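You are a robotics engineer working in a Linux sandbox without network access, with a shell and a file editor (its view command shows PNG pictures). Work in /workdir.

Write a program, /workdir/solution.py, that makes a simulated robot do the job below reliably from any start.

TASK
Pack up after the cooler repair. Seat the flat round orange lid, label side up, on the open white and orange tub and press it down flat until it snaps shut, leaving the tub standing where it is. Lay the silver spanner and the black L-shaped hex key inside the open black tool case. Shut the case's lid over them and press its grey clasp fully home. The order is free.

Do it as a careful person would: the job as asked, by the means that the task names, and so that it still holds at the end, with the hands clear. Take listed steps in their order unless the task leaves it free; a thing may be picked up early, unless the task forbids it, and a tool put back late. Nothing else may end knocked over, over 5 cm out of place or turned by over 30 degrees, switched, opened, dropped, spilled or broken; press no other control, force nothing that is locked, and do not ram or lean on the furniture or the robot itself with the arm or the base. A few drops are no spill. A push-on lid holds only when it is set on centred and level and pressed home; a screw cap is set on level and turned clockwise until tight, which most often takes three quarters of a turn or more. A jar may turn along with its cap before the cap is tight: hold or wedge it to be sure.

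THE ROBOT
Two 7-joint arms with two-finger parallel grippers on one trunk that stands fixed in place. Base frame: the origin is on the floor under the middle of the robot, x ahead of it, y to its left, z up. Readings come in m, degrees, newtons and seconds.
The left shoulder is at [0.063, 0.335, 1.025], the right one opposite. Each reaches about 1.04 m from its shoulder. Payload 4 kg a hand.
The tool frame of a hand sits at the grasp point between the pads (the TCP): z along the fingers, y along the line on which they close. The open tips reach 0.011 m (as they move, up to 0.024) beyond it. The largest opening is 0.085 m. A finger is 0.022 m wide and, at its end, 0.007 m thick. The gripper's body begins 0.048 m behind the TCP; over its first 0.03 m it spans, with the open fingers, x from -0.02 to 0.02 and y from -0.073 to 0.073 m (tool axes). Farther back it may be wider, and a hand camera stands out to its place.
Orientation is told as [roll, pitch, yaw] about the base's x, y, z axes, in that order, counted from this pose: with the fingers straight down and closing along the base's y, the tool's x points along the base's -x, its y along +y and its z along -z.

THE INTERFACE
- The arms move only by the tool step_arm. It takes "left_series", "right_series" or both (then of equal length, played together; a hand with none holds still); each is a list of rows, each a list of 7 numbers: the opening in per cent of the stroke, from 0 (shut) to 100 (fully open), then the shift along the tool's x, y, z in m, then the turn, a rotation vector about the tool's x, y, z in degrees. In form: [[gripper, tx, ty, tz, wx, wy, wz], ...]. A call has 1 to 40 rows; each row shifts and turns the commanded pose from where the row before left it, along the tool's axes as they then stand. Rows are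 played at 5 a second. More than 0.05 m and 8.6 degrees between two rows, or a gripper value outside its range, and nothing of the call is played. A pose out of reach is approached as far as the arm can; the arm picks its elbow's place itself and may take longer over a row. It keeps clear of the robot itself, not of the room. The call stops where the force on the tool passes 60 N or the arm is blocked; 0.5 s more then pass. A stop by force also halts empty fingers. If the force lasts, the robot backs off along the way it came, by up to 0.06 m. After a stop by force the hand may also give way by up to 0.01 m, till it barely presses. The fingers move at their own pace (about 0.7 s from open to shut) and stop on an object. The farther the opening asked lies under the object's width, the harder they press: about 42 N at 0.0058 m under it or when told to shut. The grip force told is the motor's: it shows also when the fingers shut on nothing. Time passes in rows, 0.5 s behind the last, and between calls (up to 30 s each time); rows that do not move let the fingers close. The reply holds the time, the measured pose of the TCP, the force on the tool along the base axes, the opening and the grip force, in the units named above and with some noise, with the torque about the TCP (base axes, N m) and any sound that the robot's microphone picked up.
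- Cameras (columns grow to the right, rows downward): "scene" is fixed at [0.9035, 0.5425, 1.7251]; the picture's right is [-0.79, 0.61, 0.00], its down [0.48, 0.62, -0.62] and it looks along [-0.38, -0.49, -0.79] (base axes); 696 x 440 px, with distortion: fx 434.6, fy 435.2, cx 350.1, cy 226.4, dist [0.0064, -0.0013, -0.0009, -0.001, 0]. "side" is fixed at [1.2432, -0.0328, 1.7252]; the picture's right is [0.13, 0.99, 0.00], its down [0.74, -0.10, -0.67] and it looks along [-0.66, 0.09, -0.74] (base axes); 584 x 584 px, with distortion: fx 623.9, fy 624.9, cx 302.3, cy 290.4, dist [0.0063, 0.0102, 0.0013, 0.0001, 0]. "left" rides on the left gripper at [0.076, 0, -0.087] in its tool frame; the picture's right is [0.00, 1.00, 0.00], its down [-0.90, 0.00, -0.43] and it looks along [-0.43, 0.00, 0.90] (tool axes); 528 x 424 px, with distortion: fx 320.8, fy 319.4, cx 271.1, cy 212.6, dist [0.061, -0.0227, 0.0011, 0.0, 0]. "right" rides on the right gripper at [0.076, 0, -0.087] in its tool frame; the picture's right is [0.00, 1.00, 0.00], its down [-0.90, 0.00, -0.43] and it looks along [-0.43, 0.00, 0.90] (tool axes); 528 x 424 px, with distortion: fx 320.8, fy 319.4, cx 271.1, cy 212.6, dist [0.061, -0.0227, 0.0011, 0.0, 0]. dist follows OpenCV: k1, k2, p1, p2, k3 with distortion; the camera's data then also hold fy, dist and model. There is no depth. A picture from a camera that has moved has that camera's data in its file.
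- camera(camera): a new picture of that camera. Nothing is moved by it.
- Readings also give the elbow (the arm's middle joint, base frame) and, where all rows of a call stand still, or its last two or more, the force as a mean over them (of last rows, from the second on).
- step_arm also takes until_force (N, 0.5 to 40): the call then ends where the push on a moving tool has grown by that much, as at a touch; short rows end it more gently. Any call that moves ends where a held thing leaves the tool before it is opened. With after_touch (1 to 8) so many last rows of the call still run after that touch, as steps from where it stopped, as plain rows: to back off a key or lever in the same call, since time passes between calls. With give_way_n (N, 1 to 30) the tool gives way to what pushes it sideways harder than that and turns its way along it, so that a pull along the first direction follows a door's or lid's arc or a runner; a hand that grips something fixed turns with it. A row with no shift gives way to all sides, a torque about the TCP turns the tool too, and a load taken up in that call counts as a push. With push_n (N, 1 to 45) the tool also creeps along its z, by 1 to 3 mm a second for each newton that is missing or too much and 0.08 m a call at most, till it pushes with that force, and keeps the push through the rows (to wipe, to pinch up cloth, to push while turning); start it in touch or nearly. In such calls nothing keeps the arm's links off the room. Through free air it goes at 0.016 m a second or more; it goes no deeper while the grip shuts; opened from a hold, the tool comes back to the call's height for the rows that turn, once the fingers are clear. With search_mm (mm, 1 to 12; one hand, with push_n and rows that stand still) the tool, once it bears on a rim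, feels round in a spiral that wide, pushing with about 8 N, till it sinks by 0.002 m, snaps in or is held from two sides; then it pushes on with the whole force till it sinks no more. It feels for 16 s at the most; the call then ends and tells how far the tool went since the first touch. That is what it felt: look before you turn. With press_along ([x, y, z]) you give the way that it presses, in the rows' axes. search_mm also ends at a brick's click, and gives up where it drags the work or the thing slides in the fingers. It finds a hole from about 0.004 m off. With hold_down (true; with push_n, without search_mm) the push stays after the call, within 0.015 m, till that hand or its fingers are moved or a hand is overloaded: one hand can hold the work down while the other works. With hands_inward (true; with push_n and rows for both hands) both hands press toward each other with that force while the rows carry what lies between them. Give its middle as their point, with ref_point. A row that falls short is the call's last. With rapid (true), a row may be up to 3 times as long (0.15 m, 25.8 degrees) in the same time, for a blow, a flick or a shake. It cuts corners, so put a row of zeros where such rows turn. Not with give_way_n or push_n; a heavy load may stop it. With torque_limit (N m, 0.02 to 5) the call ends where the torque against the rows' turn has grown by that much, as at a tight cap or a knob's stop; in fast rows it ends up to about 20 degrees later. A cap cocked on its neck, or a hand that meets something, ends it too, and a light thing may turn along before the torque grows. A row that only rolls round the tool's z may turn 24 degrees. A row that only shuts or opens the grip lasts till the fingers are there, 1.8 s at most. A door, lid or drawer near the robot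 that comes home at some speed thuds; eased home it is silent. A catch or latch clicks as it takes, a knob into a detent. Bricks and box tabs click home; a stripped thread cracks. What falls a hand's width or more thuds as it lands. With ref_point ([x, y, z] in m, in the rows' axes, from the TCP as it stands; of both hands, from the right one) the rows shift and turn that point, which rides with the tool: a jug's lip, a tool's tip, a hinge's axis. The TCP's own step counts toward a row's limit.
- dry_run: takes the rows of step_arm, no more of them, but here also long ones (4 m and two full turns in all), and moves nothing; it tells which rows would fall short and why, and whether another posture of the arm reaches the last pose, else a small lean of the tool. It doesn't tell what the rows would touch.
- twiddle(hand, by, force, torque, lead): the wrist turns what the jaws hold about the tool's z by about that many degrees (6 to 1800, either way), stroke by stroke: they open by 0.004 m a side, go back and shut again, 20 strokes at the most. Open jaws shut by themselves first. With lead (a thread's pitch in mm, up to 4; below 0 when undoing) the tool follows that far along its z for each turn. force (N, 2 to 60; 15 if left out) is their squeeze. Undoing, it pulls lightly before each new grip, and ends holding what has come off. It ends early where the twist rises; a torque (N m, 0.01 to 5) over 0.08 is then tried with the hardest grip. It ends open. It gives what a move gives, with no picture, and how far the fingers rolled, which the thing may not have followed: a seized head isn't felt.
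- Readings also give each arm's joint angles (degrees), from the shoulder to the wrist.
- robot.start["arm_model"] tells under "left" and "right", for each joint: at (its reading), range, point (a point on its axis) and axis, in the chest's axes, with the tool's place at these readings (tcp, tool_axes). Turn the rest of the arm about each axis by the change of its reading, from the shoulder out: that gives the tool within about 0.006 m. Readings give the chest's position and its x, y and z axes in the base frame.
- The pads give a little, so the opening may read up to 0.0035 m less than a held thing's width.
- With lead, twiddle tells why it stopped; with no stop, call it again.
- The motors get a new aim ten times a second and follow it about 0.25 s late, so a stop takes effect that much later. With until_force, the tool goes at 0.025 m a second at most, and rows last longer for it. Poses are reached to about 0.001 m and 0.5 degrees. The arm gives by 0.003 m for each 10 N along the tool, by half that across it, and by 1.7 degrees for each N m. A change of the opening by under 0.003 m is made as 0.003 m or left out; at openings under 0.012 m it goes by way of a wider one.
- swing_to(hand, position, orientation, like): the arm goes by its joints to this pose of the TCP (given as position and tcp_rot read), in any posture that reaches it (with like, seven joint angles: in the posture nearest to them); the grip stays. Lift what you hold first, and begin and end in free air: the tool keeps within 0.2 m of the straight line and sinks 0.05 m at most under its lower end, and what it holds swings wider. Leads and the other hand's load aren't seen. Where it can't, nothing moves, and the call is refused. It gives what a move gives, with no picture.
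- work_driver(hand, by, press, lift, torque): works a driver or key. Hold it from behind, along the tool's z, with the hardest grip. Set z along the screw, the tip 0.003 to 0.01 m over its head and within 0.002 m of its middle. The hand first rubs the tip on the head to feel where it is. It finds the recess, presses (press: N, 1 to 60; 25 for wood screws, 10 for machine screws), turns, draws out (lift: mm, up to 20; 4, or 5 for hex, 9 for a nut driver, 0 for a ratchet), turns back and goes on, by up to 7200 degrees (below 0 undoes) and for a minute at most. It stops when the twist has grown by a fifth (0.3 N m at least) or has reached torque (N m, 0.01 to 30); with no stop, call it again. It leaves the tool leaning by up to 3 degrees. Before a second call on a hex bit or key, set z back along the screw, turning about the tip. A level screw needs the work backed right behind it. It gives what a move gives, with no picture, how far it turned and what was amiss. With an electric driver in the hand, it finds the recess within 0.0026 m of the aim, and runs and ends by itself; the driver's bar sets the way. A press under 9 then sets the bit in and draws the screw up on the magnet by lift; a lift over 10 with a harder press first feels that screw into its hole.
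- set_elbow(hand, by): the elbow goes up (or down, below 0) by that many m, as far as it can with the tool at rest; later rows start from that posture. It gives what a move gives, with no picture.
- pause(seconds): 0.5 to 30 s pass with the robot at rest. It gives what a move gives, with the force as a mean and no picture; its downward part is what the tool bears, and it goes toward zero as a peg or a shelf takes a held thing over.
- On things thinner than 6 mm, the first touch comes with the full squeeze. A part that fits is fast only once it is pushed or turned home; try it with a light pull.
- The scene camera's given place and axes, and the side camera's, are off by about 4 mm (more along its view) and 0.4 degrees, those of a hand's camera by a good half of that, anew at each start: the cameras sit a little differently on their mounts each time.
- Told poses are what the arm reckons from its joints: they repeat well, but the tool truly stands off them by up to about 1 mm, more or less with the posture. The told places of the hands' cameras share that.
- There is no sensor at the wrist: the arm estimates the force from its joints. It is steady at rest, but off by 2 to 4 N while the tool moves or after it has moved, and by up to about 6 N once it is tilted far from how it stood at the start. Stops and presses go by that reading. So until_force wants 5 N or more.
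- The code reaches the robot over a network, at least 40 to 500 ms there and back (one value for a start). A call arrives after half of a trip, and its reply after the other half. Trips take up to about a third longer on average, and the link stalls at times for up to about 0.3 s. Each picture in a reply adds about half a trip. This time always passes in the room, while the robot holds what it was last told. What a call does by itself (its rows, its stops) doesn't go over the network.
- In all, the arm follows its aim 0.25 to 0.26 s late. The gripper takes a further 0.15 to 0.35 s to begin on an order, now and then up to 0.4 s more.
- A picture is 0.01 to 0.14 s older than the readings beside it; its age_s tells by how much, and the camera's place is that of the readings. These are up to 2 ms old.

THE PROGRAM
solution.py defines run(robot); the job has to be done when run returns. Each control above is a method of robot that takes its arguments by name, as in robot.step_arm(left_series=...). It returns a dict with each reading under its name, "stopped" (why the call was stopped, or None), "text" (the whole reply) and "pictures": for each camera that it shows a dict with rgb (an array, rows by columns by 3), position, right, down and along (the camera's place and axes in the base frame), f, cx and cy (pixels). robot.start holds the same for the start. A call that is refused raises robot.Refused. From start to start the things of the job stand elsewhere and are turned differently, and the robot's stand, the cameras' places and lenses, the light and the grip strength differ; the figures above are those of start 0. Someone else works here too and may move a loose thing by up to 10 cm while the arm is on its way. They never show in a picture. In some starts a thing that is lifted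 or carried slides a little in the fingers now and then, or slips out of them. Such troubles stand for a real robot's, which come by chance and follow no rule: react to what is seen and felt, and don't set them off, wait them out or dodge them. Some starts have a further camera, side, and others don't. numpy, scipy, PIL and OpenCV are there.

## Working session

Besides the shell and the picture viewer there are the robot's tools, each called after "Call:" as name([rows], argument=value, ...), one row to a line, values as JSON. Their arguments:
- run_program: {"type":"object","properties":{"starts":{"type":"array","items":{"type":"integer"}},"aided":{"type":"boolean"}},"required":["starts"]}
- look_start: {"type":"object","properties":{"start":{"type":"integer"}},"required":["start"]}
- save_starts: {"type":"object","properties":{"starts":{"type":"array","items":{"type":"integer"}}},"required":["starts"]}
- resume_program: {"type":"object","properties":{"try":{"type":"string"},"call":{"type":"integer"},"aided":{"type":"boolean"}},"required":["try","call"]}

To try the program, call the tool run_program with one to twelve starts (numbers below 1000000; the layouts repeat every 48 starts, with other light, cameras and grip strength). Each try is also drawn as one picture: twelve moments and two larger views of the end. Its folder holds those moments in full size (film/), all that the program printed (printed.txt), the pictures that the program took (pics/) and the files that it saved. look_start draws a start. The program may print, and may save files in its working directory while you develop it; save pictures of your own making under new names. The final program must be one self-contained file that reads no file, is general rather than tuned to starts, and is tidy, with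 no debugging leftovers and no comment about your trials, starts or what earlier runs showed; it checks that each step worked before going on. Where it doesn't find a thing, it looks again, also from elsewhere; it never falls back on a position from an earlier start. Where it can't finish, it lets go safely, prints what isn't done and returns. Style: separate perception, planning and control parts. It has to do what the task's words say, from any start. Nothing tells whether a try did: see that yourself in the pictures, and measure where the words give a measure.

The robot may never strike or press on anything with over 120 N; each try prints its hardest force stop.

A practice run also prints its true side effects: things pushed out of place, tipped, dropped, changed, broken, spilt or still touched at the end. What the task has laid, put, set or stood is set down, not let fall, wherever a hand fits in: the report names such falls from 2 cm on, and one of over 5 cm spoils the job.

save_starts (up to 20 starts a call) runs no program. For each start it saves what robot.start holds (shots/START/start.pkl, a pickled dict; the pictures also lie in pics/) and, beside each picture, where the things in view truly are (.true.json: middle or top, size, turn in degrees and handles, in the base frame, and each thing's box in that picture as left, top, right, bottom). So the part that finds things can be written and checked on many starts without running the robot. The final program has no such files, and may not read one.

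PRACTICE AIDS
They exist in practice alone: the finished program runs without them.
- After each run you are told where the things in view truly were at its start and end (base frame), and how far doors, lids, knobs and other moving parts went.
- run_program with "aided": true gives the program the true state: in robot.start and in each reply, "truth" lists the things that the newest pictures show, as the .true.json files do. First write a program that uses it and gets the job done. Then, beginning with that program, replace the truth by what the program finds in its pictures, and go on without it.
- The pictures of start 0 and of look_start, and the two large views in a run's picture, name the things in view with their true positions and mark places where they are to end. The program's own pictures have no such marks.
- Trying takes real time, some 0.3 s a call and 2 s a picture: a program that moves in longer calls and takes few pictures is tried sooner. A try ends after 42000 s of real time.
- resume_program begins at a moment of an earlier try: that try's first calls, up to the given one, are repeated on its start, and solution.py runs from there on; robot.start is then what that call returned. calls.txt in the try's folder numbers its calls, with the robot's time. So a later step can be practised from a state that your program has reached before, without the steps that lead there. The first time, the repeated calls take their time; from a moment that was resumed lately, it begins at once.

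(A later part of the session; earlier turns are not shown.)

```bash
cd /workdir && cat src/p0*.py src/p1*.py
```

```text
"""Pack up after the cooler repair.

The spanner and the hex key are laid in the tool case, the case is eased shut and
its clasp pressed home, and the orange lid is seated on the tub and snapped on.

Parts: geometry, the things' shapes, perception, planning, control, the job.
Lengths are in metres in the base frame, angles in degrees unless they are joints'.
"""
import contextlib
import copy
import heapq
import itertools
import re
from collections import defaultdict, namedtuple

import cv2
import numpy as np
from scipy import ndimage
from scipy.spatial.distance import cdist
from scipy.spatial.transform import Rotation

# ================================================================ geometry

UP = np.array([0.0, 0.0, 1.0])
FINGERS_DOWN = np.diag([-1.0, 1.0, -1.0])
HANDS = ("left", "right")

Pose = namedtuple("Pose", "p R")    # place, and axes as columns


def other_hand(hand):
    return "right" if hand == "left" else "left"


def unit(v):
    return np.asarray(v, float) / np.linalg.norm(v)


def cos(angle):
    return np.cos(np.radians(angle))


def sin(angle):
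    return np.sin(np.radians(angle))


def heading(yaw):
    """The level direction at this yaw."""
    return np.stack([cos(yaw), sin(yaw), np.zeros_like(yaw, float)], -1)


def yaw_of(v):
    return np.degrees(np.arctan2(v[1], v[0]))


def wrapped(angle, period=360):
    return (angle + period / 2) % period - period / 2


def turn(axis, angle):
    return Rotation.from_rotvec(np.radians(angle) * unit(axis)).as_matrix()


def yawed(yaw):
    c, s = cos(yaw), sin(yaw)
    return np.array([[c, -s, 0.0], [s, c, 0.0], [0.0, 0.0, 1.0]])


def turn_between(R, Q):
    """The rotation vector, in R's own axes, that takes R to Q."""
    return Rotation.from_matrix(R.T @ Q).as_rotvec(degrees=True)


def tool_axes(z, x):
    """Axes with the fingers along z and the camera's side as near to x as can be."""
    z = unit(z)
    x = unit(x - z * (x @ z))
    return np.column_stack([x, np.cross(z, x), z])


def leaning(lean, yaw):
    """The fingers' direction, tipped from straight down toward this yaw."""
    return sin(lean) * heading(yaw) - cos(lean) * UP


def shifted(pose, by):
    return Pose(pose.p + by, pose.R)


def level_gap(a, b):
    return float(np.hypot(a[0] - b[0], a[1] - b[1]))


def between(a, b, step, step_turn):
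    """Poses along the straight way from a to b, without a itself."""
    spin = turn_between(a.R, b.R)
    n = int(max(np.linalg.norm(b.p - a.p) / step, np.linalg.norm(spin) / step_turn)) + 1
    parts = np.arange(1, n + 1) / n
    turns = Rotation.from_rotvec(np.outer(parts, spin), degrees=True).as_matrix()
    return [Pose(a.p + t * (b.p - a.p), a.R @ Q) for t, Q in zip(parts, turns)]


def traced(poses, step=0.03, step_turn=12):
    """The way through these poses in small steps."""
    return poses[:1] + [x for a, b in zip(poses, poses[1:]) for x in between(a, b, step, step_turn)]


class Block:
    """A box, whose upright edges may be rounded out by a radius: with no width, a cylinder."""

    def __init__(self, centre, half, axes=np.eye(3), radius=0.0, margin=0.005):
        self.centre, self.half, self.axes = np.asarray(centre, float), np.asarray(half, float), axes
        self.radius, self.margin = radius, margin

    @classmethod
    def spanning(cls, origin, axes, low, high, **more):
        low, high = np.array(low), np.array(high)
        return cls(origin + axes @ (low + high) / 2, (high - low) / 2, axes, **more)

    def distance(self, points):
        out = np.abs((points - self.centre) @ self.axes) - self.half
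        side = np.hypot(np.maximum(out[..., 0], 0), np.maximum(out[..., 1], 0)) - self.radius
        return np.hypot(np.maximum(side, 0), np.maximum(out[..., 2], 0))

    def corners(self, grow=0.0):
        signs = np.array(list(itertools.product((-1, 1), repeat=3)))
        points = signs * (self.half + grow)
        if self.radius:
            points = (points[:, None] + self.radius * heading(np.arange(0, 360, 30))).reshape(-1, 3)
        return self.centre + points @ self.axes.T


# ================================================================ the things' shapes

BENCH = 0.880               # height of the bench top
LID_RADIUS = 0.059
LID_HEIGHT = 0.0095
LABEL_RADIUS = 0.0415
TUB_RADIUS = 0.055
TUB_HEIGHT = 0.089
LID_ON_TUB = 0.094          # height of the lid's top while it lies loose on the tub


def on_bench(x, y, height=0.0):
    return np.array([x, y, BENCH + height])


def upright_cylinder(foot, radius, height, margin=0.005):
    return Block(foot + UP * height / 2, (0, 0, height / 2), radius=radius, margin=margin)


def tub_block(rim):
    return upright_cylinder(on_bench(*rim[:2]), TUB_RADIUS, TUB_HEIGHT)


def lid_block(top):
    return upright_cylinder(top - UP * LID_HEIGHT, LID_RADIUS, LID_HEIGHT, margin=0.002)


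class Placed:
    """Something that stands on the bench, with its own level axes."""

    def __init__(self, x, y, yaw):
        self.origin, self.yaw, self.axes = on_bench(x, y), yaw, yawed(yaw)

    def at(self, *local):
        return self.origin + np.array(local, float).squeeze() @ self.axes.T

    def box(self, low, high, **more):
        return Block.spanning(self.origin, self.axes, low, high, **more)

    def moved_from(self, before):
        """How far it has moved, with a turn counted at a tenth of a metre from its middle."""
        return level_gap(self.origin, before.origin) + 0.1 * np.radians(abs(wrapped(self.yaw - before.yaw)))


class Bench(Placed):
    """The bench, from its front left corner; its x leads inward from the front edge."""

    def depth(self, points):
        return (points - self.origin) @ self.axes[:, 0]

    def holds(self, points):
        local = (points - self.origin) @ self.axes
        return (local[..., 0] > 0) & (local[..., 1] < 0)

    def blocks(self):
        return {"bench": self.box((0, -2.2, -0.3), (1.2, 0, 0), margin=0.002),
                "chair": self.box((0.15, 0.02, -0.5), (1.2, 0.6, 0.12), margin=0.01)}


class Cooler(Placed):
    HALF = np.array([0.162, 0.275])
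    RED_HEIGHT, HEIGHT = 0.19, 0.315

    def red_part(self):
        return self.box((*-self.HALF, 0), (*self.HALF, self.RED_HEIGHT))

    def blocks(self):
        wide, long = self.HALF
        return {"cooler": self.box((-wide, -long, 0), (wide, long, self.HEIGHT), margin=0.018),
                "cooler handles": self.box((-0.085, -long - 0.035, 0), (0.085, long + 0.035, 0.1), margin=0.01),
                "cooler latch": self.box((-wide - 0.025, -0.06, 0), (wide + 0.025, 0.06, 0.08), margin=0.01)}


class Case(Placed):
    """The tool case, from the middle of its floor; its x leads from the hinge to the clasp."""
    HALF = np.array([0.098, 0.129])
    INNER = np.array([0.09, 0.12])
    FLOOR, WALL, TOP = 0.004, 0.026, 0.035
    HINGE = np.array([-0.101, 0.0, 0.028])
    CLASP = np.array([0.1035, 0.0, 0.012])
    FLAP_LENGTH, FLAP_WIDTH = 0.030, 0.028
    LID_LENGTH = 0.2
    STAYS_OPEN = (85, 106)      # between these angles; from less the lid falls shut

    def __init__(self, x, y, yaw, opening):
        super().__init__(x, y, yaw)
        self.opening = opening

    def lid_axes(self, opening):
        c, s = cos(opening), sin(opening)
        return self.axes @ np.array([[c, 0, -s], [0, 1, 0], [s, 0, c]])

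    def tray(self):
        return self.box((*-self.HALF, 0), (*self.HALF, self.WALL), margin=0.002)

    def lid(self, opening=None):
        axes = self.lid_axes(self.opening if opening is None else opening)
        return Block.spanning(self.at(self.HINGE), axes, (0.002, -self.HALF[1], -0.002),
                              (self.LID_LENGTH, self.HALF[1], 0.007), margin=0.004)

    def shell(self):
        return [self.tray(), self.lid()]

    def outlined(self):
        """The blocks whose edges show against the bench, each with the spacing of the points to look at."""
        body = self.box((*-self.HALF, 0.004), (*self.HALF, (self.WALL if self.opening else self.TOP) - 0.001))
        flap = self.box((self.HALF[0], -self.FLAP_WIDTH / 2, 0.012), (0.133, self.FLAP_WIDTH / 2, 0.019))
        return [(body, 0.014), (flap, 0.004)]

    def floor(self):
        return self.box((*-self.INNER, self.FLOOR), (*self.INNER, self.FLOOR))

    def flap(self):
        """The clasp, as it sticks out when it is open."""
        half = self.FLAP_WIDTH / 2
        return self.box((self.HALF[0], -half, 0.006), (self.CLASP[0] + self.FLAP_LENGTH, half, 0.016), margin=0.002)

    def handle(self):
        return self.box((-0.055, -self.HALF[1] - 0.037, 0), (0.055, -self.HALF[1], 0.02), margin=0.002)

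    def blocks(self):
        return {"case": self.tray(), "case lid": self.lid(), "case handle": self.handle(), "clasp": self.flap()}

    def room_inside(self, points):
        """How far these points lie inside the walls, at the least."""
        return (self.INNER - np.abs((points - self.origin) @ self.axes)[..., :2]).min((-1, -2))

    def has_at_wall(self, tool):
        """Whether the tool touches a wall or lies across one, from inside or from outside."""
        return self.room_inside(tool.outline()) < 0.003 and self.tray().distance(tool.outline()).min() < 0.004


class Tool(Placed):
    """A flat tool, from the place where it is gripped; its x runs along the shaft."""

    def __init__(self, kind, x, y, yaw, mirrored=False, level=0.0, in_sight=1.0):
        super().__init__(x, y, yaw)
        self.kind, self.mirrored = kind, mirrored
        self.level = level          # of what it lies on, over the bench
        self.in_sight = in_sight    # the share of it that was

    def outline(self):
        """Points along the tool's middle line."""
        return self.at(self.kind.spine * (1, -1 if self.mirrored else 1, 0))

    def near_ends(self):
        """Points on its top, a finger's half width short of each end."""
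        points = np.array([(*place, 0) - 0.013 * heading(yaw) for place, yaw in self.kind.ends])
        return self.at(points * (1, -1 if self.mirrored else 1, 0)) + (self.level + self.kind.thickness) * UP

    def put(self, origin, spin):
        return Tool(self.kind, *origin[:2], self.yaw + spin, self.mirrored, self.level)

    def riding(self, before, after):
        """Where it lies once the thing that it lies in has moved."""
        return self.put(after.at((self.origin - before.origin) @ before.axes), after.yaw - before.yaw)


class ToolKind:
    """A tool's shape: straight bars (from, to, width), and free ends (place, direction)."""

    def __init__(self, name, bars, ends, grip_width, thickness):
        self.name, self.grip_width, self.thickness = name, grip_width, thickness
        self.bars, self.ends = bars, ends
        self.spine = np.vstack([np.linspace((*a, 0), (*b, 0), 8) for a, b, _ in bars])


SPANNER = ToolKind("spanner", [((-0.072, 0), (0.072, 0), 0.012)],
                   [((-0.074, 0), 180), ((0.074, 0), 0)], grip_width=0.011, thickness=0.007)
HEX_KEY = ToolKind("hex key", [((-0.054, 0), (0.036, 0), 0.005), ((0.038, 0.006), (0.038, 0.031), 0.005)],
                   [((-0.055, 0), 180), ((0.038, 0.033), 90)], grip_width=0.005, thickness=0.005)
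TOOLS = (SPANNER, HEX_KEY)


class Scene:
    """What is known of the bench and the things on it. Of lid and tub: the middle of the top.

    tools holds those that lie on the bench, stowed those that lie in the case, by their kind.
    """

    def __init__(self):
        self.bench = self.cooler = self.case = self.tub = self.lid = None
        self.tools, self.stowed, self.clutter = {}, {}, []
        self.last_held = {}         # for each kind of tool, the place under the hand that had it last
        self.case_in_sight = False
        self.case_home = None       # where the case is to be left
        self.case_handled = False   # whether the robot has touched it since it was last seen

    def lid_is_on_tub(self):
        return self.lid is not None and self.lid[2] > BENCH + TUB_HEIGHT

    def move_case(self, case):
        if self.case is None:
            self.case_home = case.origin
        elif not self.case_handled and level_gap(case.origin, self.case.origin) > 0.02:
            self.case_home = self.case_home + case.origin - self.case.origin    # someone else wants it there
        self.stowed = {kind: tool.riding(self.case, case) for kind, tool in self.stowed.items()}
        self.case, self.case_handled = case, False

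    def blocks(self):
        blocks = {f"clutter {i}": block for i, block in enumerate(self.clutter)}
        for thing in (self.bench, self.cooler, self.case):
            blocks.update(thing.blocks() if thing else {})
        if self.tub is not None:
            blocks["tub"] = tub_block(self.tub)
        if self.lid is not None:
            blocks["lid"] = lid_block(self.lid)
        return blocks

    def standing(self, but=()):
        """The things on the bench, which hide it from a camera."""
        return [block for name, block in self.blocks().items()
                if not name.startswith(("bench", "chair", "clutter", *but))]
```

```bash
cd /workdir && cat src/p2*.py
```

```text
# ================================================================ perception

class View:
    """One picture with its camera, and the colour measures that the finders work on.

    The measures are relative to the bench's wood in the same picture, which takes out
    the exposure. Pixels that the robot itself covers are NaN.
    """
    THIN = 3    # masks and silhouettes are worked out on every third pixel

    def __init__(self, picture, robot_balls=np.zeros((0, 4)), shift=np.zeros(3)):
        axes = np.column_stack([picture["right"], picture["down"], picture["along"]])
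        self.axes = Rotation.from_matrix(axes).as_matrix()
        self.eye = picture["position"] + self.axes @ shift
        self.K = np.array([[picture["f"], 0, picture["cx"]],
                           [0, picture.get("fy", picture["f"]), picture["cy"]], [0, 0, 1.0]])
        self.dist = np.array(picture.get("dist", [0] * 5), float)
        rgb = cv2.GaussianBlur(np.asarray(picture["rgb"], np.float32), (0, 0), 0.7)
        self.shape = rgb.shape[:2]
        rows, columns = np.mgrid[:self.shape[0]:self.THIN, :self.shape[1]:self.THIN]
        self.rays = self.rays_through(np.stack([columns, rows], -1))
        rgb[self.full_size(self.covered_by(robot_balls))] = np.nan
        r, g, b = np.moveaxis(rgb, -1, 0)
        wood = (r - b > 0.3 * r + 8) & (r < 2.1 * g)
        tint = (r - b) / (r + b + 10)
        wood_warm, wood_tint, wood_red = 80.0, 0.5, 150.0
        if wood.mean() > 0.02:
            wood_warm, wood_tint, wood_red = (np.percentile(image[wood], 60) for image in (r - b, tint, r))
        self.warm = (r - b) / wood_warm     # near 0 on black, grey and white, glare or not
        self.tint = tint / wood_tint        # likewise, but near 1 on the wood even in deep shadow
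        self.bright = r / wood_red
        self.pale = b / wood_red
        self.crimson = (r - 2 * g) / wood_red

    def rays_through(self, pixels):
        flat = cv2.undistortPoints(pixels.reshape(-1, 1, 2).astype(float), self.K, self.dist)[:, 0]
        rays = np.column_stack([flat, np.ones(len(flat))]) @ self.axes.T
        return (rays / np.linalg.norm(rays, axis=1, keepdims=True)).reshape(*pixels.shape[:-1], 3)

    def covered_by(self, balls):
        to = balls[:, :3] - self.eye
        far = np.linalg.norm(to, axis=1)
        radius = balls[:, 3] + 0.004
        seen = (to @ self.axes[:, 2] > radius) & (far > 1.5 * radius)
        to, far, radius = to[seen], far[seen], radius[seen]
        return (self.rays @ to.T > np.sqrt(far ** 2 - radius ** 2)).any(-1)

    def thinned(self, image):
        return image[::self.THIN, ::self.THIN]

    def full_size(self, mask):
        return np.kron(mask, np.ones((self.THIN, self.THIN), bool))[:self.shape[0], :self.shape[1]]

    def pixels(self, points):
        local = (points - self.eye) @ self.axes
        depth = np.maximum(local[..., 2], 0.01)
        x, y = local[..., 0] / depth, local[..., 1] / depth
        r2 = np.minimum(x * x + y * y, 2.0)
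        k1, k2, p1, p2, k3 = self.dist
        gain = 1 + r2 * (k1 + r2 * (k2 + r2 * k3))
        u = x * gain + 2 * p1 * x * y + p2 * (r2 + 2 * x * x)
        v = y * gain + p1 * (r2 + 2 * y * y) + 2 * p2 * x * y
        return np.stack([self.K[0, 0] * u + self.K[0, 2], self.K[1, 1] * v + self.K[1, 2]], -1)

    def sample(self, image, points):
        """The image's values where these points show."""
        uv = self.pixels(points)
        return ndimage.map_coordinates(image, [uv[..., 1], uv[..., 0]], order=1, cval=np.nan)

    def pixel_size(self, point):
        return np.linalg.norm(point - self.eye) / self.K[0, 0]

    def ground(self, height=0.0):
        """Where the thinned pixels' rays meet the level at this height over the bench."""
        far = (BENCH + height - self.eye[2]) / np.minimum(self.rays[..., 2], -0.05)
        return self.eye + far[..., None] * self.rays

    def silhouette(self, blocks, grow=0.0):
        """The thinned pixels that these blocks cover."""
        mask = np.zeros(self.rays.shape[:2], np.uint8)
        for block in blocks:
            uv = np.clip(self.pixels(block.corners(grow)) / self.THIN, -2000, 2000)
            cv2.fillConvexPoly(mask, cv2.convexHull(np.round(uv * 8).astype(np.int32)), 1, shift=3)
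        return mask.view(bool)

    def without(self, image, blocks, grow=0.004):
        """The image with these blocks blanked out."""
        return np.where(self.full_size(self.silhouette(blocks, grow)), np.nan, image)


def climb(score, start, steps, halvings=3):
    """The parameters near start at which score is highest, and that score."""
    best, value = np.array(start, float), score(np.array(start, float))
    single = [sign * step for step in np.diag(steps) if step.any() for sign in (1, -1)]
    double = [a + b for a, b in itertools.combinations(single, 2) if (a + b).any()]
    for scale in 0.5 ** np.arange(halvings + 1):
        for _ in range(15):
            before = value
            for moves in (single, double):
                for move in moves if value <= before else ():
                    tried = score(best + scale * move)
                    if tried > value:
                        best, value = best + scale * move, tried
            if value <= before:
                break
    return best, value


def agreement(contrast, full):
    """From -1 to 1, how well a contrast bears a shape out; 0 where nothing is seen."""
    return np.tanh(np.nan_to_num(contrast) / full)


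def work_area(height, step, around=None, reach=0.16):
    """A level grid of points over the part of the bench that the arms reach, or round a place."""
    low, high = ((0.2, -0.9), (1.06, 0.72)) if around is None else (around[:2] - reach, around[:2] + reach)
    x, y = np.meshgrid(np.arange(low[0], high[0], step), np.arange(low[1], high[1], step), indexing="ij")
    return np.stack([x, y, np.full_like(x, BENCH + height)], -1)


def peaks(scores, count, apart):
    """Indices of the highest local maxima of a map."""
    tops = np.argwhere(scores == ndimage.maximum_filter(scores, apart))
    return [tuple(i) for i in tops[np.argsort(-scores[tuple(tops.T)])[:count]]]


# ---------------------------------------------------------------- the hands' cameras

CAMERA_PLACE = np.array([0.076, 0.0, -0.086])   # as told, in the tool's axes
CAMERA_AXES = turn((0, 1, 0), -25.5) @ yawed(90)

Mount = namedtuple("Mount", "shift quality")    # how far a camera sits off its told place, in its own axes

# Edges of an open finger that show against the scene: from, to, outward direction, number of points.
FINGER_EDGES = (((0.01, 0.043, 0.011), (0.01, 0.047, 0.011), (0.7, 0, 0.7), 5),
                ((0.007, 0.0425, 0.011), (-0.007, 0.0425, 0.011), (0, -0.7, 0.7), 8),
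                ((-0.01, 0.0425, 0.008), (-0.01, 0.0425, -0.017), (-0.7, -0.7, 0), 10))


def find_mount(picture):
    """Where a hand's camera truly sits, from where the hand's own open fingers show in its picture."""
    view = View(picture)
    light = np.log(view.bright + 0.1)
    points = np.vstack([np.linspace(a, b, count) for a, b, _, count in FINGER_EDGES])
    outward = np.vstack([[out] * count for _, _, out, count in FINGER_EDGES])
    points, outward = (np.vstack([x, x * (1, -1, 1)]) @ CAMERA_AXES for x in (points - CAMERA_PLACE, outward))
    mount = Mount(np.zeros(3), 0.0)
    for gap in (0.003, 0.0015, 0.0007):
        def score(shift):
            probes = np.stack([points - gap * outward, points + gap * outward]) - shift
            finger, behind = view.sample(light, view.eye + probes @ view.axes.T)
            return agreement(behind - finger, 0.7).mean()

        mount = Mount(*climb(score, mount.shift, [gap] * 3, 2))
    return mount


# ---------------------------------------------------------------- bench and cooler

def find_border(views, origin, inward, span, offsets, tilts):
    """The straight border of the wood: its offset from origin along inward, its tilt, its quality."""
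    along = np.arange(*span, 0.01)[:, None]

    def score(offset, tilt):
        normal = yawed(tilt) @ inward
        line = origin + offset * inward + along * np.cross(UP, normal)
        total = 0.0
        for view in views:
            gap = 2 * view.pixel_size(origin + offset * inward) * normal
            wood, floor, far = view.sample(view.warm, np.stack([line + gap, line - gap, line - 8 * gap]))
            total += np.sum(agreement(wood - np.fmax(floor, far), 0.3))
        return total / len(along)

    start = max(itertools.product(offsets, tilts), key=lambda x: score(*x))
    (offset, tilt), quality = climb(lambda x: score(*x), start, (0.002, 0.5))
    return offset, tilt, quality


def find_bench(views):
    x, yaw, quality = find_border(views, on_bench(0, 0), heading(0), (-0.6, 0.6),
                                  np.arange(0.15, 0.7, 0.004), range(-6, 7, 2))
    if quality < 0.25:
        return None
    front = Placed(x, 0, yaw)
    end, _, quality = find_border(views, front.origin, -front.axes[:, 1], (0.02, 0.5),
                                  np.arange(-0.9, -0.3, 0.004), [0])
    return Bench(*front.at(0, -end if quality > 0.25 else 0.9, 0)[:2], yaw)


def find_bench_edge(view, bench, near):
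    """The bench, with its front edge measured anew beside a place."""
    inward = bench.axes[:, 0]
    foot = on_bench(*(near - bench.depth(near) * inward)[:2])
    offset, _, quality = find_border([view], foot, inward, (-0.15, 0.15), np.arange(-0.016, 0.017, 0.001), [0])
    return Bench(*bench.at(offset, 0, 0)[:2], bench.yaw) if quality > 0.2 else bench


def fit_silhouette(views, evidence, shape, starts, steps):
    """The parameters for which shape's blocks cover the most evidence in all views."""
    def score(x):
        blocks = shape(x)
        return sum(weights[view.silhouette(blocks)].sum() for view, weights in zip(views, evidence))

    likely = sorted(starts, key=score, reverse=True)[:6]
    return max((climb(score, x, steps) for x in likely), key=lambda fit: fit[1])[0]


def find_cooler(views, bench):
    evidence, red_points = [], []
    for view in views:
        coloured = np.clip(2 * view.thinned(view.warm) - 0.6, 0, 1)
        weights = np.nan_to_num(coloured * np.clip(view.thinned(view.crimson) / 0.12, -1, 1))
        weights *= bench.holds(view.ground())
        evidence.append(weights)
        red_points.append(view.ground(0.05)[weights > 0.6])
    red_points = np.vstack(red_points)
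    if len(red_points) < 100:
        return None
    x, y, _ = np.median(red_points, axis=0)
    starts = itertools.product(x + np.arange(-0.06, 0.25, 0.06), y + np.arange(-0.24, 0.25, 0.06),
                               range(-90, 90, 15))
    return Cooler(*fit_silhouette(views, evidence, lambda p: [Cooler(*p).red_part()], starts, (0.03, 0.03, 6)))


# ---------------------------------------------------------------- tool case

def case_evidence(view, bench):
    """For each thinned pixel: 1 if it is black as the case is, -1 if it is wood."""
    black = np.clip(np.minimum(0.42 - view.thinned(view.warm), 0.7 - view.thinned(view.tint)) / 0.15, -1, 1)
    too_pale = np.clip((view.thinned(view.pale) - 0.75) / 0.1, 0, 1)
    black = np.where(black > 0, black * (1 - too_pale) * bench.holds(view.ground()), black)
    return np.nan_to_num(black)


def block_outline(view, block, spacing):
    """Points on those edges of a block that bound it in the picture, and the outward direction at each."""
    points, outward = [np.zeros((0, 3))], [np.zeros((0, 3))]
    eye = (view.eye - block.centre) @ block.axes
    for along in range(3):
        i, j = (along + 1) % 3, (along + 2) % 3
        length = block.half[along] - spacing
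        for a, b in itertools.product((1, -1), repeat=2):
            if length > 0 and (a * eye[i] > block.half[i]) != (b * eye[j] > block.half[j]):
                off = a * block.half[i] * block.axes[:, i] + b * block.half[j] * block.axes[:, j]
                spots = np.linspace(-length, length, int(2 * length / spacing) + 1)
                normal = unit(np.cross(block.axes[:, along], view.eye - block.centre - off))
                points.append(block.centre + off + np.outer(spots, block.axes[:, along]))
                outward.append(np.tile(normal * np.sign(normal @ off), (len(spots), 1)))
    return np.vstack(points), np.vstack(outward)


def outline_agreement(view, tint, block, spacing, gap):
    """How well the picture shows something grey inside the block's outline, and wood outside."""
    points, outward = block_outline(view, block, spacing)
    inside, outside = view.sample(tint, np.stack([points - gap * outward, points + gap * outward]))
    return agreement(outside - inside, 0.5).sum()


def fit_case_outline(views, case):
    """The case moved a little, so that its edges meet those in the pictures; and how well they do."""
    tints = [view.without(view.tint, [case.lid()] if case.opening else [], 0.006) for view in views]
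    pose = (*case.origin[:2], case.yaw)
    for gap in (0.008, 0.004, 0.002):
        def score(p):
            moved = Case(*p, case.opening)
            met = sum(outline_agreement(view, tint, block, spacing, max(gap, 1.5 * view.pixel_size(case.origin)))
                      for view, tint in zip(views, tints) for block, spacing in moved.outlined())
            return met - (moved.moved_from(case) / 0.01) ** 2

        pose, quality = climb(score, pose, (gap, gap, 300 * gap), 2)
    return Case(*pose, case.opening), quality


def find_case(views, bench, others, last=None, lid_known=False):
    """The case and how its lid stands. It is sought near its last place, if there is one."""
    evidence = []
    for view in views:
        weights = case_evidence(view, bench)
        evidence.append(np.where(view.silhouette(others), np.minimum(weights, 0), weights))
    if last is None:
        dark = np.vstack([view.ground(0.03)[ndimage.binary_erosion(weights > 0.5, iterations=4)]
                          for view, weights in zip(views, evidence)])
        if len(dark) < 50:
            return None
        centre, yaws = np.median(dark, axis=0), range(0, 360, 20)
    else:
        centre, yaws = last.origin, last.yaw + np.array([-25, 0, 25])

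    def covered(case):
        return np.concatenate([weights[view.silhouette(case.shell())] for view, weights in zip(views, evidence)])

    def fit(opening, free):
        def case_at(p):
            return Case(*p[:3], np.clip(p[3], *Case.STAYS_OPEN) if free else opening)

        shifts = np.arange(-0.1, 0.11, 0.05)
        starts = itertools.product(centre[0] + shifts, centre[1] + shifts, yaws, [opening])
        return case_at(fit_silhouette(views, evidence, lambda p: case_at(p).shell(), starts, (0.02, 0.02, 8, 6 * free)))

    if lid_known:
        case, quality = fit_case_outline(views, fit(last.opening, False))
        unmoved, unmoved_quality = fit_case_outline(views, last)
        if unmoved_quality > 0.7 * quality and covered(unmoved).sum() > 0.85 * covered(case).sum():
            case = unmoved
    else:
        was_shut = last is not None and last.opening == 0
        case = max(fit(95, True), fit(0, False),
                   key=lambda found: covered(found).sum() * (1.08 if (found.opening == 0) == was_shut else 1))
        case, _ = fit_case_outline(views, case)
    black = covered(case)
    return case if black.sum() > max(250, (0.6 if lid_known else 0.8) * np.abs(black).sum()) else None


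# ---------------------------------------------------------------- round things

RING = heading(np.arange(0, 360, 10))


def label_agreement(view, centres):
    """How well the picture shows the lid's white label, with orange round it, at these centres."""
    gap = 1.5 * view.pixel_size(centres.reshape(-1, 3).mean(0))
    rings = centres[..., None, :] + RING * np.array([LABEL_RADIUS - gap, LABEL_RADIUS + gap]).reshape(
        2, *[1] * (centres.ndim + 1))
    inside, outside = view.sample(view.pale - 0.5 * view.warm, rings)
    return agreement(inside - outside, 0.5).mean(-1)


def rim_agreement(view, centres):
    """How well the picture shows the tub's white rim, against the wood or against the paste."""
    gap = 1.3 * view.pixel_size(centres.reshape(-1, 3).mean(0))
    radii = np.array([TUB_RADIUS - gap, TUB_RADIUS + gap, TUB_RADIUS - 0.002 + gap, TUB_RADIUS - 0.002 - gap])
    rim, wood, wall, paste = view.sample(view.pale, centres[..., None, :] + RING * radii.reshape(
        4, *[1] * (centres.ndim + 1)))
    facing = RING @ unit(view.eye - centres.reshape(-1, 3).mean(0)) > 0.25
    return agreement(np.where(facing, wall - paste, rim - wood), 0.25).mean(-1)


def find_circle(view, agree, radius, height, accept, around=None):
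    """The best place at this height for a round thing that accept bears out, and its quality."""
    step = 0.004
    grid = work_area(height, step, around)
    edges = np.nan_to_num(np.hypot(*np.gradient(view.sample(view.pale, grid))))
    ring = cv2.circle(np.zeros((35, 35), np.float32), (17, 17), int(round(radius / step)), 1)
    votes = cv2.filter2D(np.minimum(edges, 0.1).astype(np.float32), -1, ring)
    found = [(on_bench(0, 0, height), 0.0)]
    for centre in itertools.islice(filter(accept, (grid[index] for index in peaks(votes, 80, 5))), 6):
        place, quality = climb(lambda p: agree(view, on_bench(*p, height)), centre[:2], (0.003, 0.003), 4)
        if accept(on_bench(*place, height)):
            found.append((on_bench(*place, height), quality))
    return max(found, key=lambda sighting: sighting[1])


def disc_mean(view, image, centre, radii):
    values = view.sample(image, centre + RING * np.reshape(radii, (-1, 1, 1)))
    return np.nanmean(values) if np.isfinite(values).mean() > 0.4 else np.nan


def has_room(scene, centre):
    """Whether a tub or lid can stand here; the cooler has round stickers."""
    return scene.cooler is None or scene.cooler.red_part().distance(centre) > 0.045


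def best_sighting(sightings, least):
    thing, quality = max(sightings, key=lambda sighting: sighting[1])
    return thing if quality > least else None


def find_lid(views, scene, heights=(LID_HEIGHT, LID_ON_TUB), around=None):
    """The middle of the orange lid's top, at that of these heights over the bench which fits its size."""
    def sighting(view, height):
        def accept(centre):
            return (has_room(scene, centre)
                    and disc_mean(view, view.pale, centre, [0.02, 0.03]) > 0.7
                    and disc_mean(view, view.warm, centre, [0.02, 0.03]) < 0.6
                    and disc_mean(view, view.warm, centre, [0.047, 0.052]) > 0.55)

        return find_circle(view, label_agreement, LABEL_RADIUS, height, accept, around)

    return best_sighting(itertools.starmap(sighting, itertools.product(views, heights)), 0.45)


def find_tub(views, scene):
    """The middle of the open tub's rim."""
    def sighting(view):
        def accept(centre):
            return (has_room(scene, centre)
                    and disc_mean(view, view.warm, centre, [0.015, 0.025, 0.035]) > 0.5
                    and disc_mean(view, view.bright, centre, [0.015, 0.03, 0.045]) > 0.95)

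        return find_circle(view, rim_agreement, TUB_RADIUS, TUB_HEIGHT, accept)

    return best_sighting(map(sighting, views), 0.45)


def looks_unchanged(before, after, thing, hiding):
    """Whether two pictures from one place show the same where a thing stood and is not hidden."""
    change = after.thinned(after.tint - before.tint)[after.silhouette([thing]) & ~after.silhouette(hiding, 0.002)]
    change = np.abs(change[np.isfinite(change)])
    return len(change) < 10 or np.mean(change > 0.45) < 0.25


def find_clutter(views, bench, known):
    """Other grey things that stand on the bench, as low cylinders."""
    step, height = 0.005, 0.03
    grid = work_area(height, step)
    warmth = np.array([view.sample(view.without(view.warm, known, 0.015), grid) for view in views])
    grey = (np.nan_to_num(warmth).max(0) < 0.42) & np.isfinite(warmth).any(0) & bench.holds(grid - (0.03, -0.03, 0))
    labels, count = ndimage.label(ndimage.binary_opening(grey, np.ones((9, 9))))
    blocks = []
    for index in range(1, count + 1):
        (x, y), radius = cv2.minEnclosingCircle(grid[labels == index][:, :2].astype(np.float32))
        blocks.append(upright_cylinder(on_bench(x, y), radius + step, 0.05))
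    return blocks


# ---------------------------------------------------------------- tools

def tool_probes(kind):
    """Triples of points (on the tool, and off it on two sides) in its own axes, with their weights."""
    triples, weights = [], []
    for a, b, width in kind.bars:
        a, b = np.array([*a, 0]), np.array([*b, 0])
        across = (width / 2 + 0.0045) * np.cross(UP, unit(b - a))
        if kind is SPANNER:
            a, b = 0.72 * a, 0.72 * b
        spots = np.linspace(a, b, int(np.linalg.norm(b - a) / 0.007) + 2)
        triples += [(p, p + across, p - across) for p in spots]
        weights += [np.sqrt(np.linalg.norm(b - a)) / len(spots)] * len(spots)
    for place, yaw in kind.ends:
        end, out = np.array([*place, 0]), heading(yaw)
        depths = (0.019, 0.023) if kind is SPANNER else (0.003, 0.008)
        for inside, outside in zip(depths, (0.004, 0.012)):
            triples.append((end - inside * out, end + outside * out, end + outside * out))
            weights.append(0.035)
    return np.array(triples), np.array(weights) / sum(weights)


def tool_contrast(view, kind, in_case):
    """An image in which this kind of tool is darker than what it lies on."""
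    if in_case:
        return np.log(view.bright + 0.05) * (-1.0 if kind is SPANNER else 2.0)
    warm = np.log(np.maximum(view.warm, 0) + 0.3)
    if kind is SPANNER:
        return warm - 0.7 * np.log(view.pale + 0.1)
    return warm + np.log(view.bright + 0.1)


def has_tool_colour(view, kind, points):
    """Whether a bar on the wood is silver, or black, as this kind of tool is; points are its probes."""
    def ratio(image):
        values = view.sample(image, points) + 0.03
        ratios = values[:, 0] / np.maximum(values[:, 1:].mean(1), 0.01)
        return np.nanmedian(ratios) if np.isfinite(ratios).any() else np.nan

    if kind is SPANNER:
        return ratio(view.pale) > 1.3 and ratio(view.tint) < 0.58
    return ratio(view.pale) < 1.35 and ratio(view.bright) < 0.8


def tool_sighting(view, kind, scene, around, in_case):
    """The best place for the tool on the open bench or on the floor of the case, and its quality."""
    level = Case.FLOOR if in_case else 0.0
    step, height = 0.002, level + kind.thickness / 2
    triples, weights = tool_probes(kind)
    grid = work_area(height, step, around)
    sides = (1,) if kind is SPANNER else (1, -1)

    def quality(values, full):
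        return agreement(np.minimum(values[..., 1], values[..., 2]) - values[..., 0], full) @ weights

    if in_case:
        image = view.without(tool_contrast(view, kind, True), [scene.case.lid()])
        image[~view.full_size(view.silhouette([scene.case.floor()]))] = np.nan
    else:
        image = view.without(tool_contrast(view, kind, False), scene.standing())
        image[~view.full_size(scene.bench.holds(view.ground()))] = np.nan
    top = view.sample(image, grid)
    if np.isnan(top).all():
        return None, 0.0
    filled = np.nan_to_num(top, nan=np.nanmedian(top))
    groove = ndimage.grey_closing(filled, size=11) - filled
    groove[np.isnan(top) | (filled > ndimage.minimum_filter(filled, 3) + 0.1)] = 0
    spots = np.argwhere(groove > max(0.15, np.partition(groove.ravel(), -1500)[-1500]))
    if not len(spots):
        return None, 0.0
    rough = []
    for side, yaw in itertools.product(sides, range(0, 360 if len(sides) > 1 else 180, 4)):
        offsets = np.round((triples * (1, side, 0)) @ yawed(yaw).T / step).astype(int)
        rows = np.clip(spots[:, 0, None, None] + offsets[..., 0], 0, top.shape[0] - 1)
        columns = np.clip(spots[:, 1, None, None] + offsets[..., 1], 0, top.shape[1] - 1)
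        scores = quality(top[rows, columns], 0.25)
        rough.append((scores.max(), side, yaw, tuple(spots[scores.argmax()])))
    fits = [(None, 0.0)]
    for _, side, yaw, spot in sorted(rough, reverse=True)[:4]:
        def probes(p):
            return on_bench(p[0], p[1], height) + (triples * (1, side, 0)) @ yawed(p[2]).T

        pose, _ = climb(lambda p: quality(view.sample(image, probes(p)), 1.0), (*grid[spot][:2], yaw), (0.002, 0.002, 2))
        if in_case or has_tool_colour(view, kind, probes(pose)):
            values = view.sample(image, probes(pose))
            tool = Tool(kind, *pose, side < 0, level, in_sight=np.isfinite(values).all(1) @ weights)
            fits.append((tool, quality(values, 0.25)))
    return max(fits, key=lambda fit: fit[1])


def find_tool(views, kind, scene, around=None, in_case=False):
    """The tool, where most of it is in sight."""
    return best_sighting([tool_sighting(view, kind, scene, around, in_case) for view in views], 0.7)


def find_stray_tool(view, kind, scene, around):
    """The tool, near a place or in the case. Of one that leans on the case's wall, only the lower part shows."""
    sightings = [tool_sighting(view, kind, scene, around, False),
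                 tool_sighting(view, kind, scene, scene.case.origin, True)]
    print("stray", [(t and (((t.origin - scene.case.origin) @ scene.case.axes).round(3), round(wrapped(t.yaw - scene.case.yaw)), round(t.in_sight, 2)), round(q, 2)) for t, q in sightings])
    cut_off = [(tool, quality) for tool, quality in sightings
               if tool and quality > 0.75 * tool.in_sight and scene.case.has_at_wall(tool)]
    return best_sighting(sightings, 0.7) or best_sighting(cut_off + [(None, 0.0)], 0.3)
```

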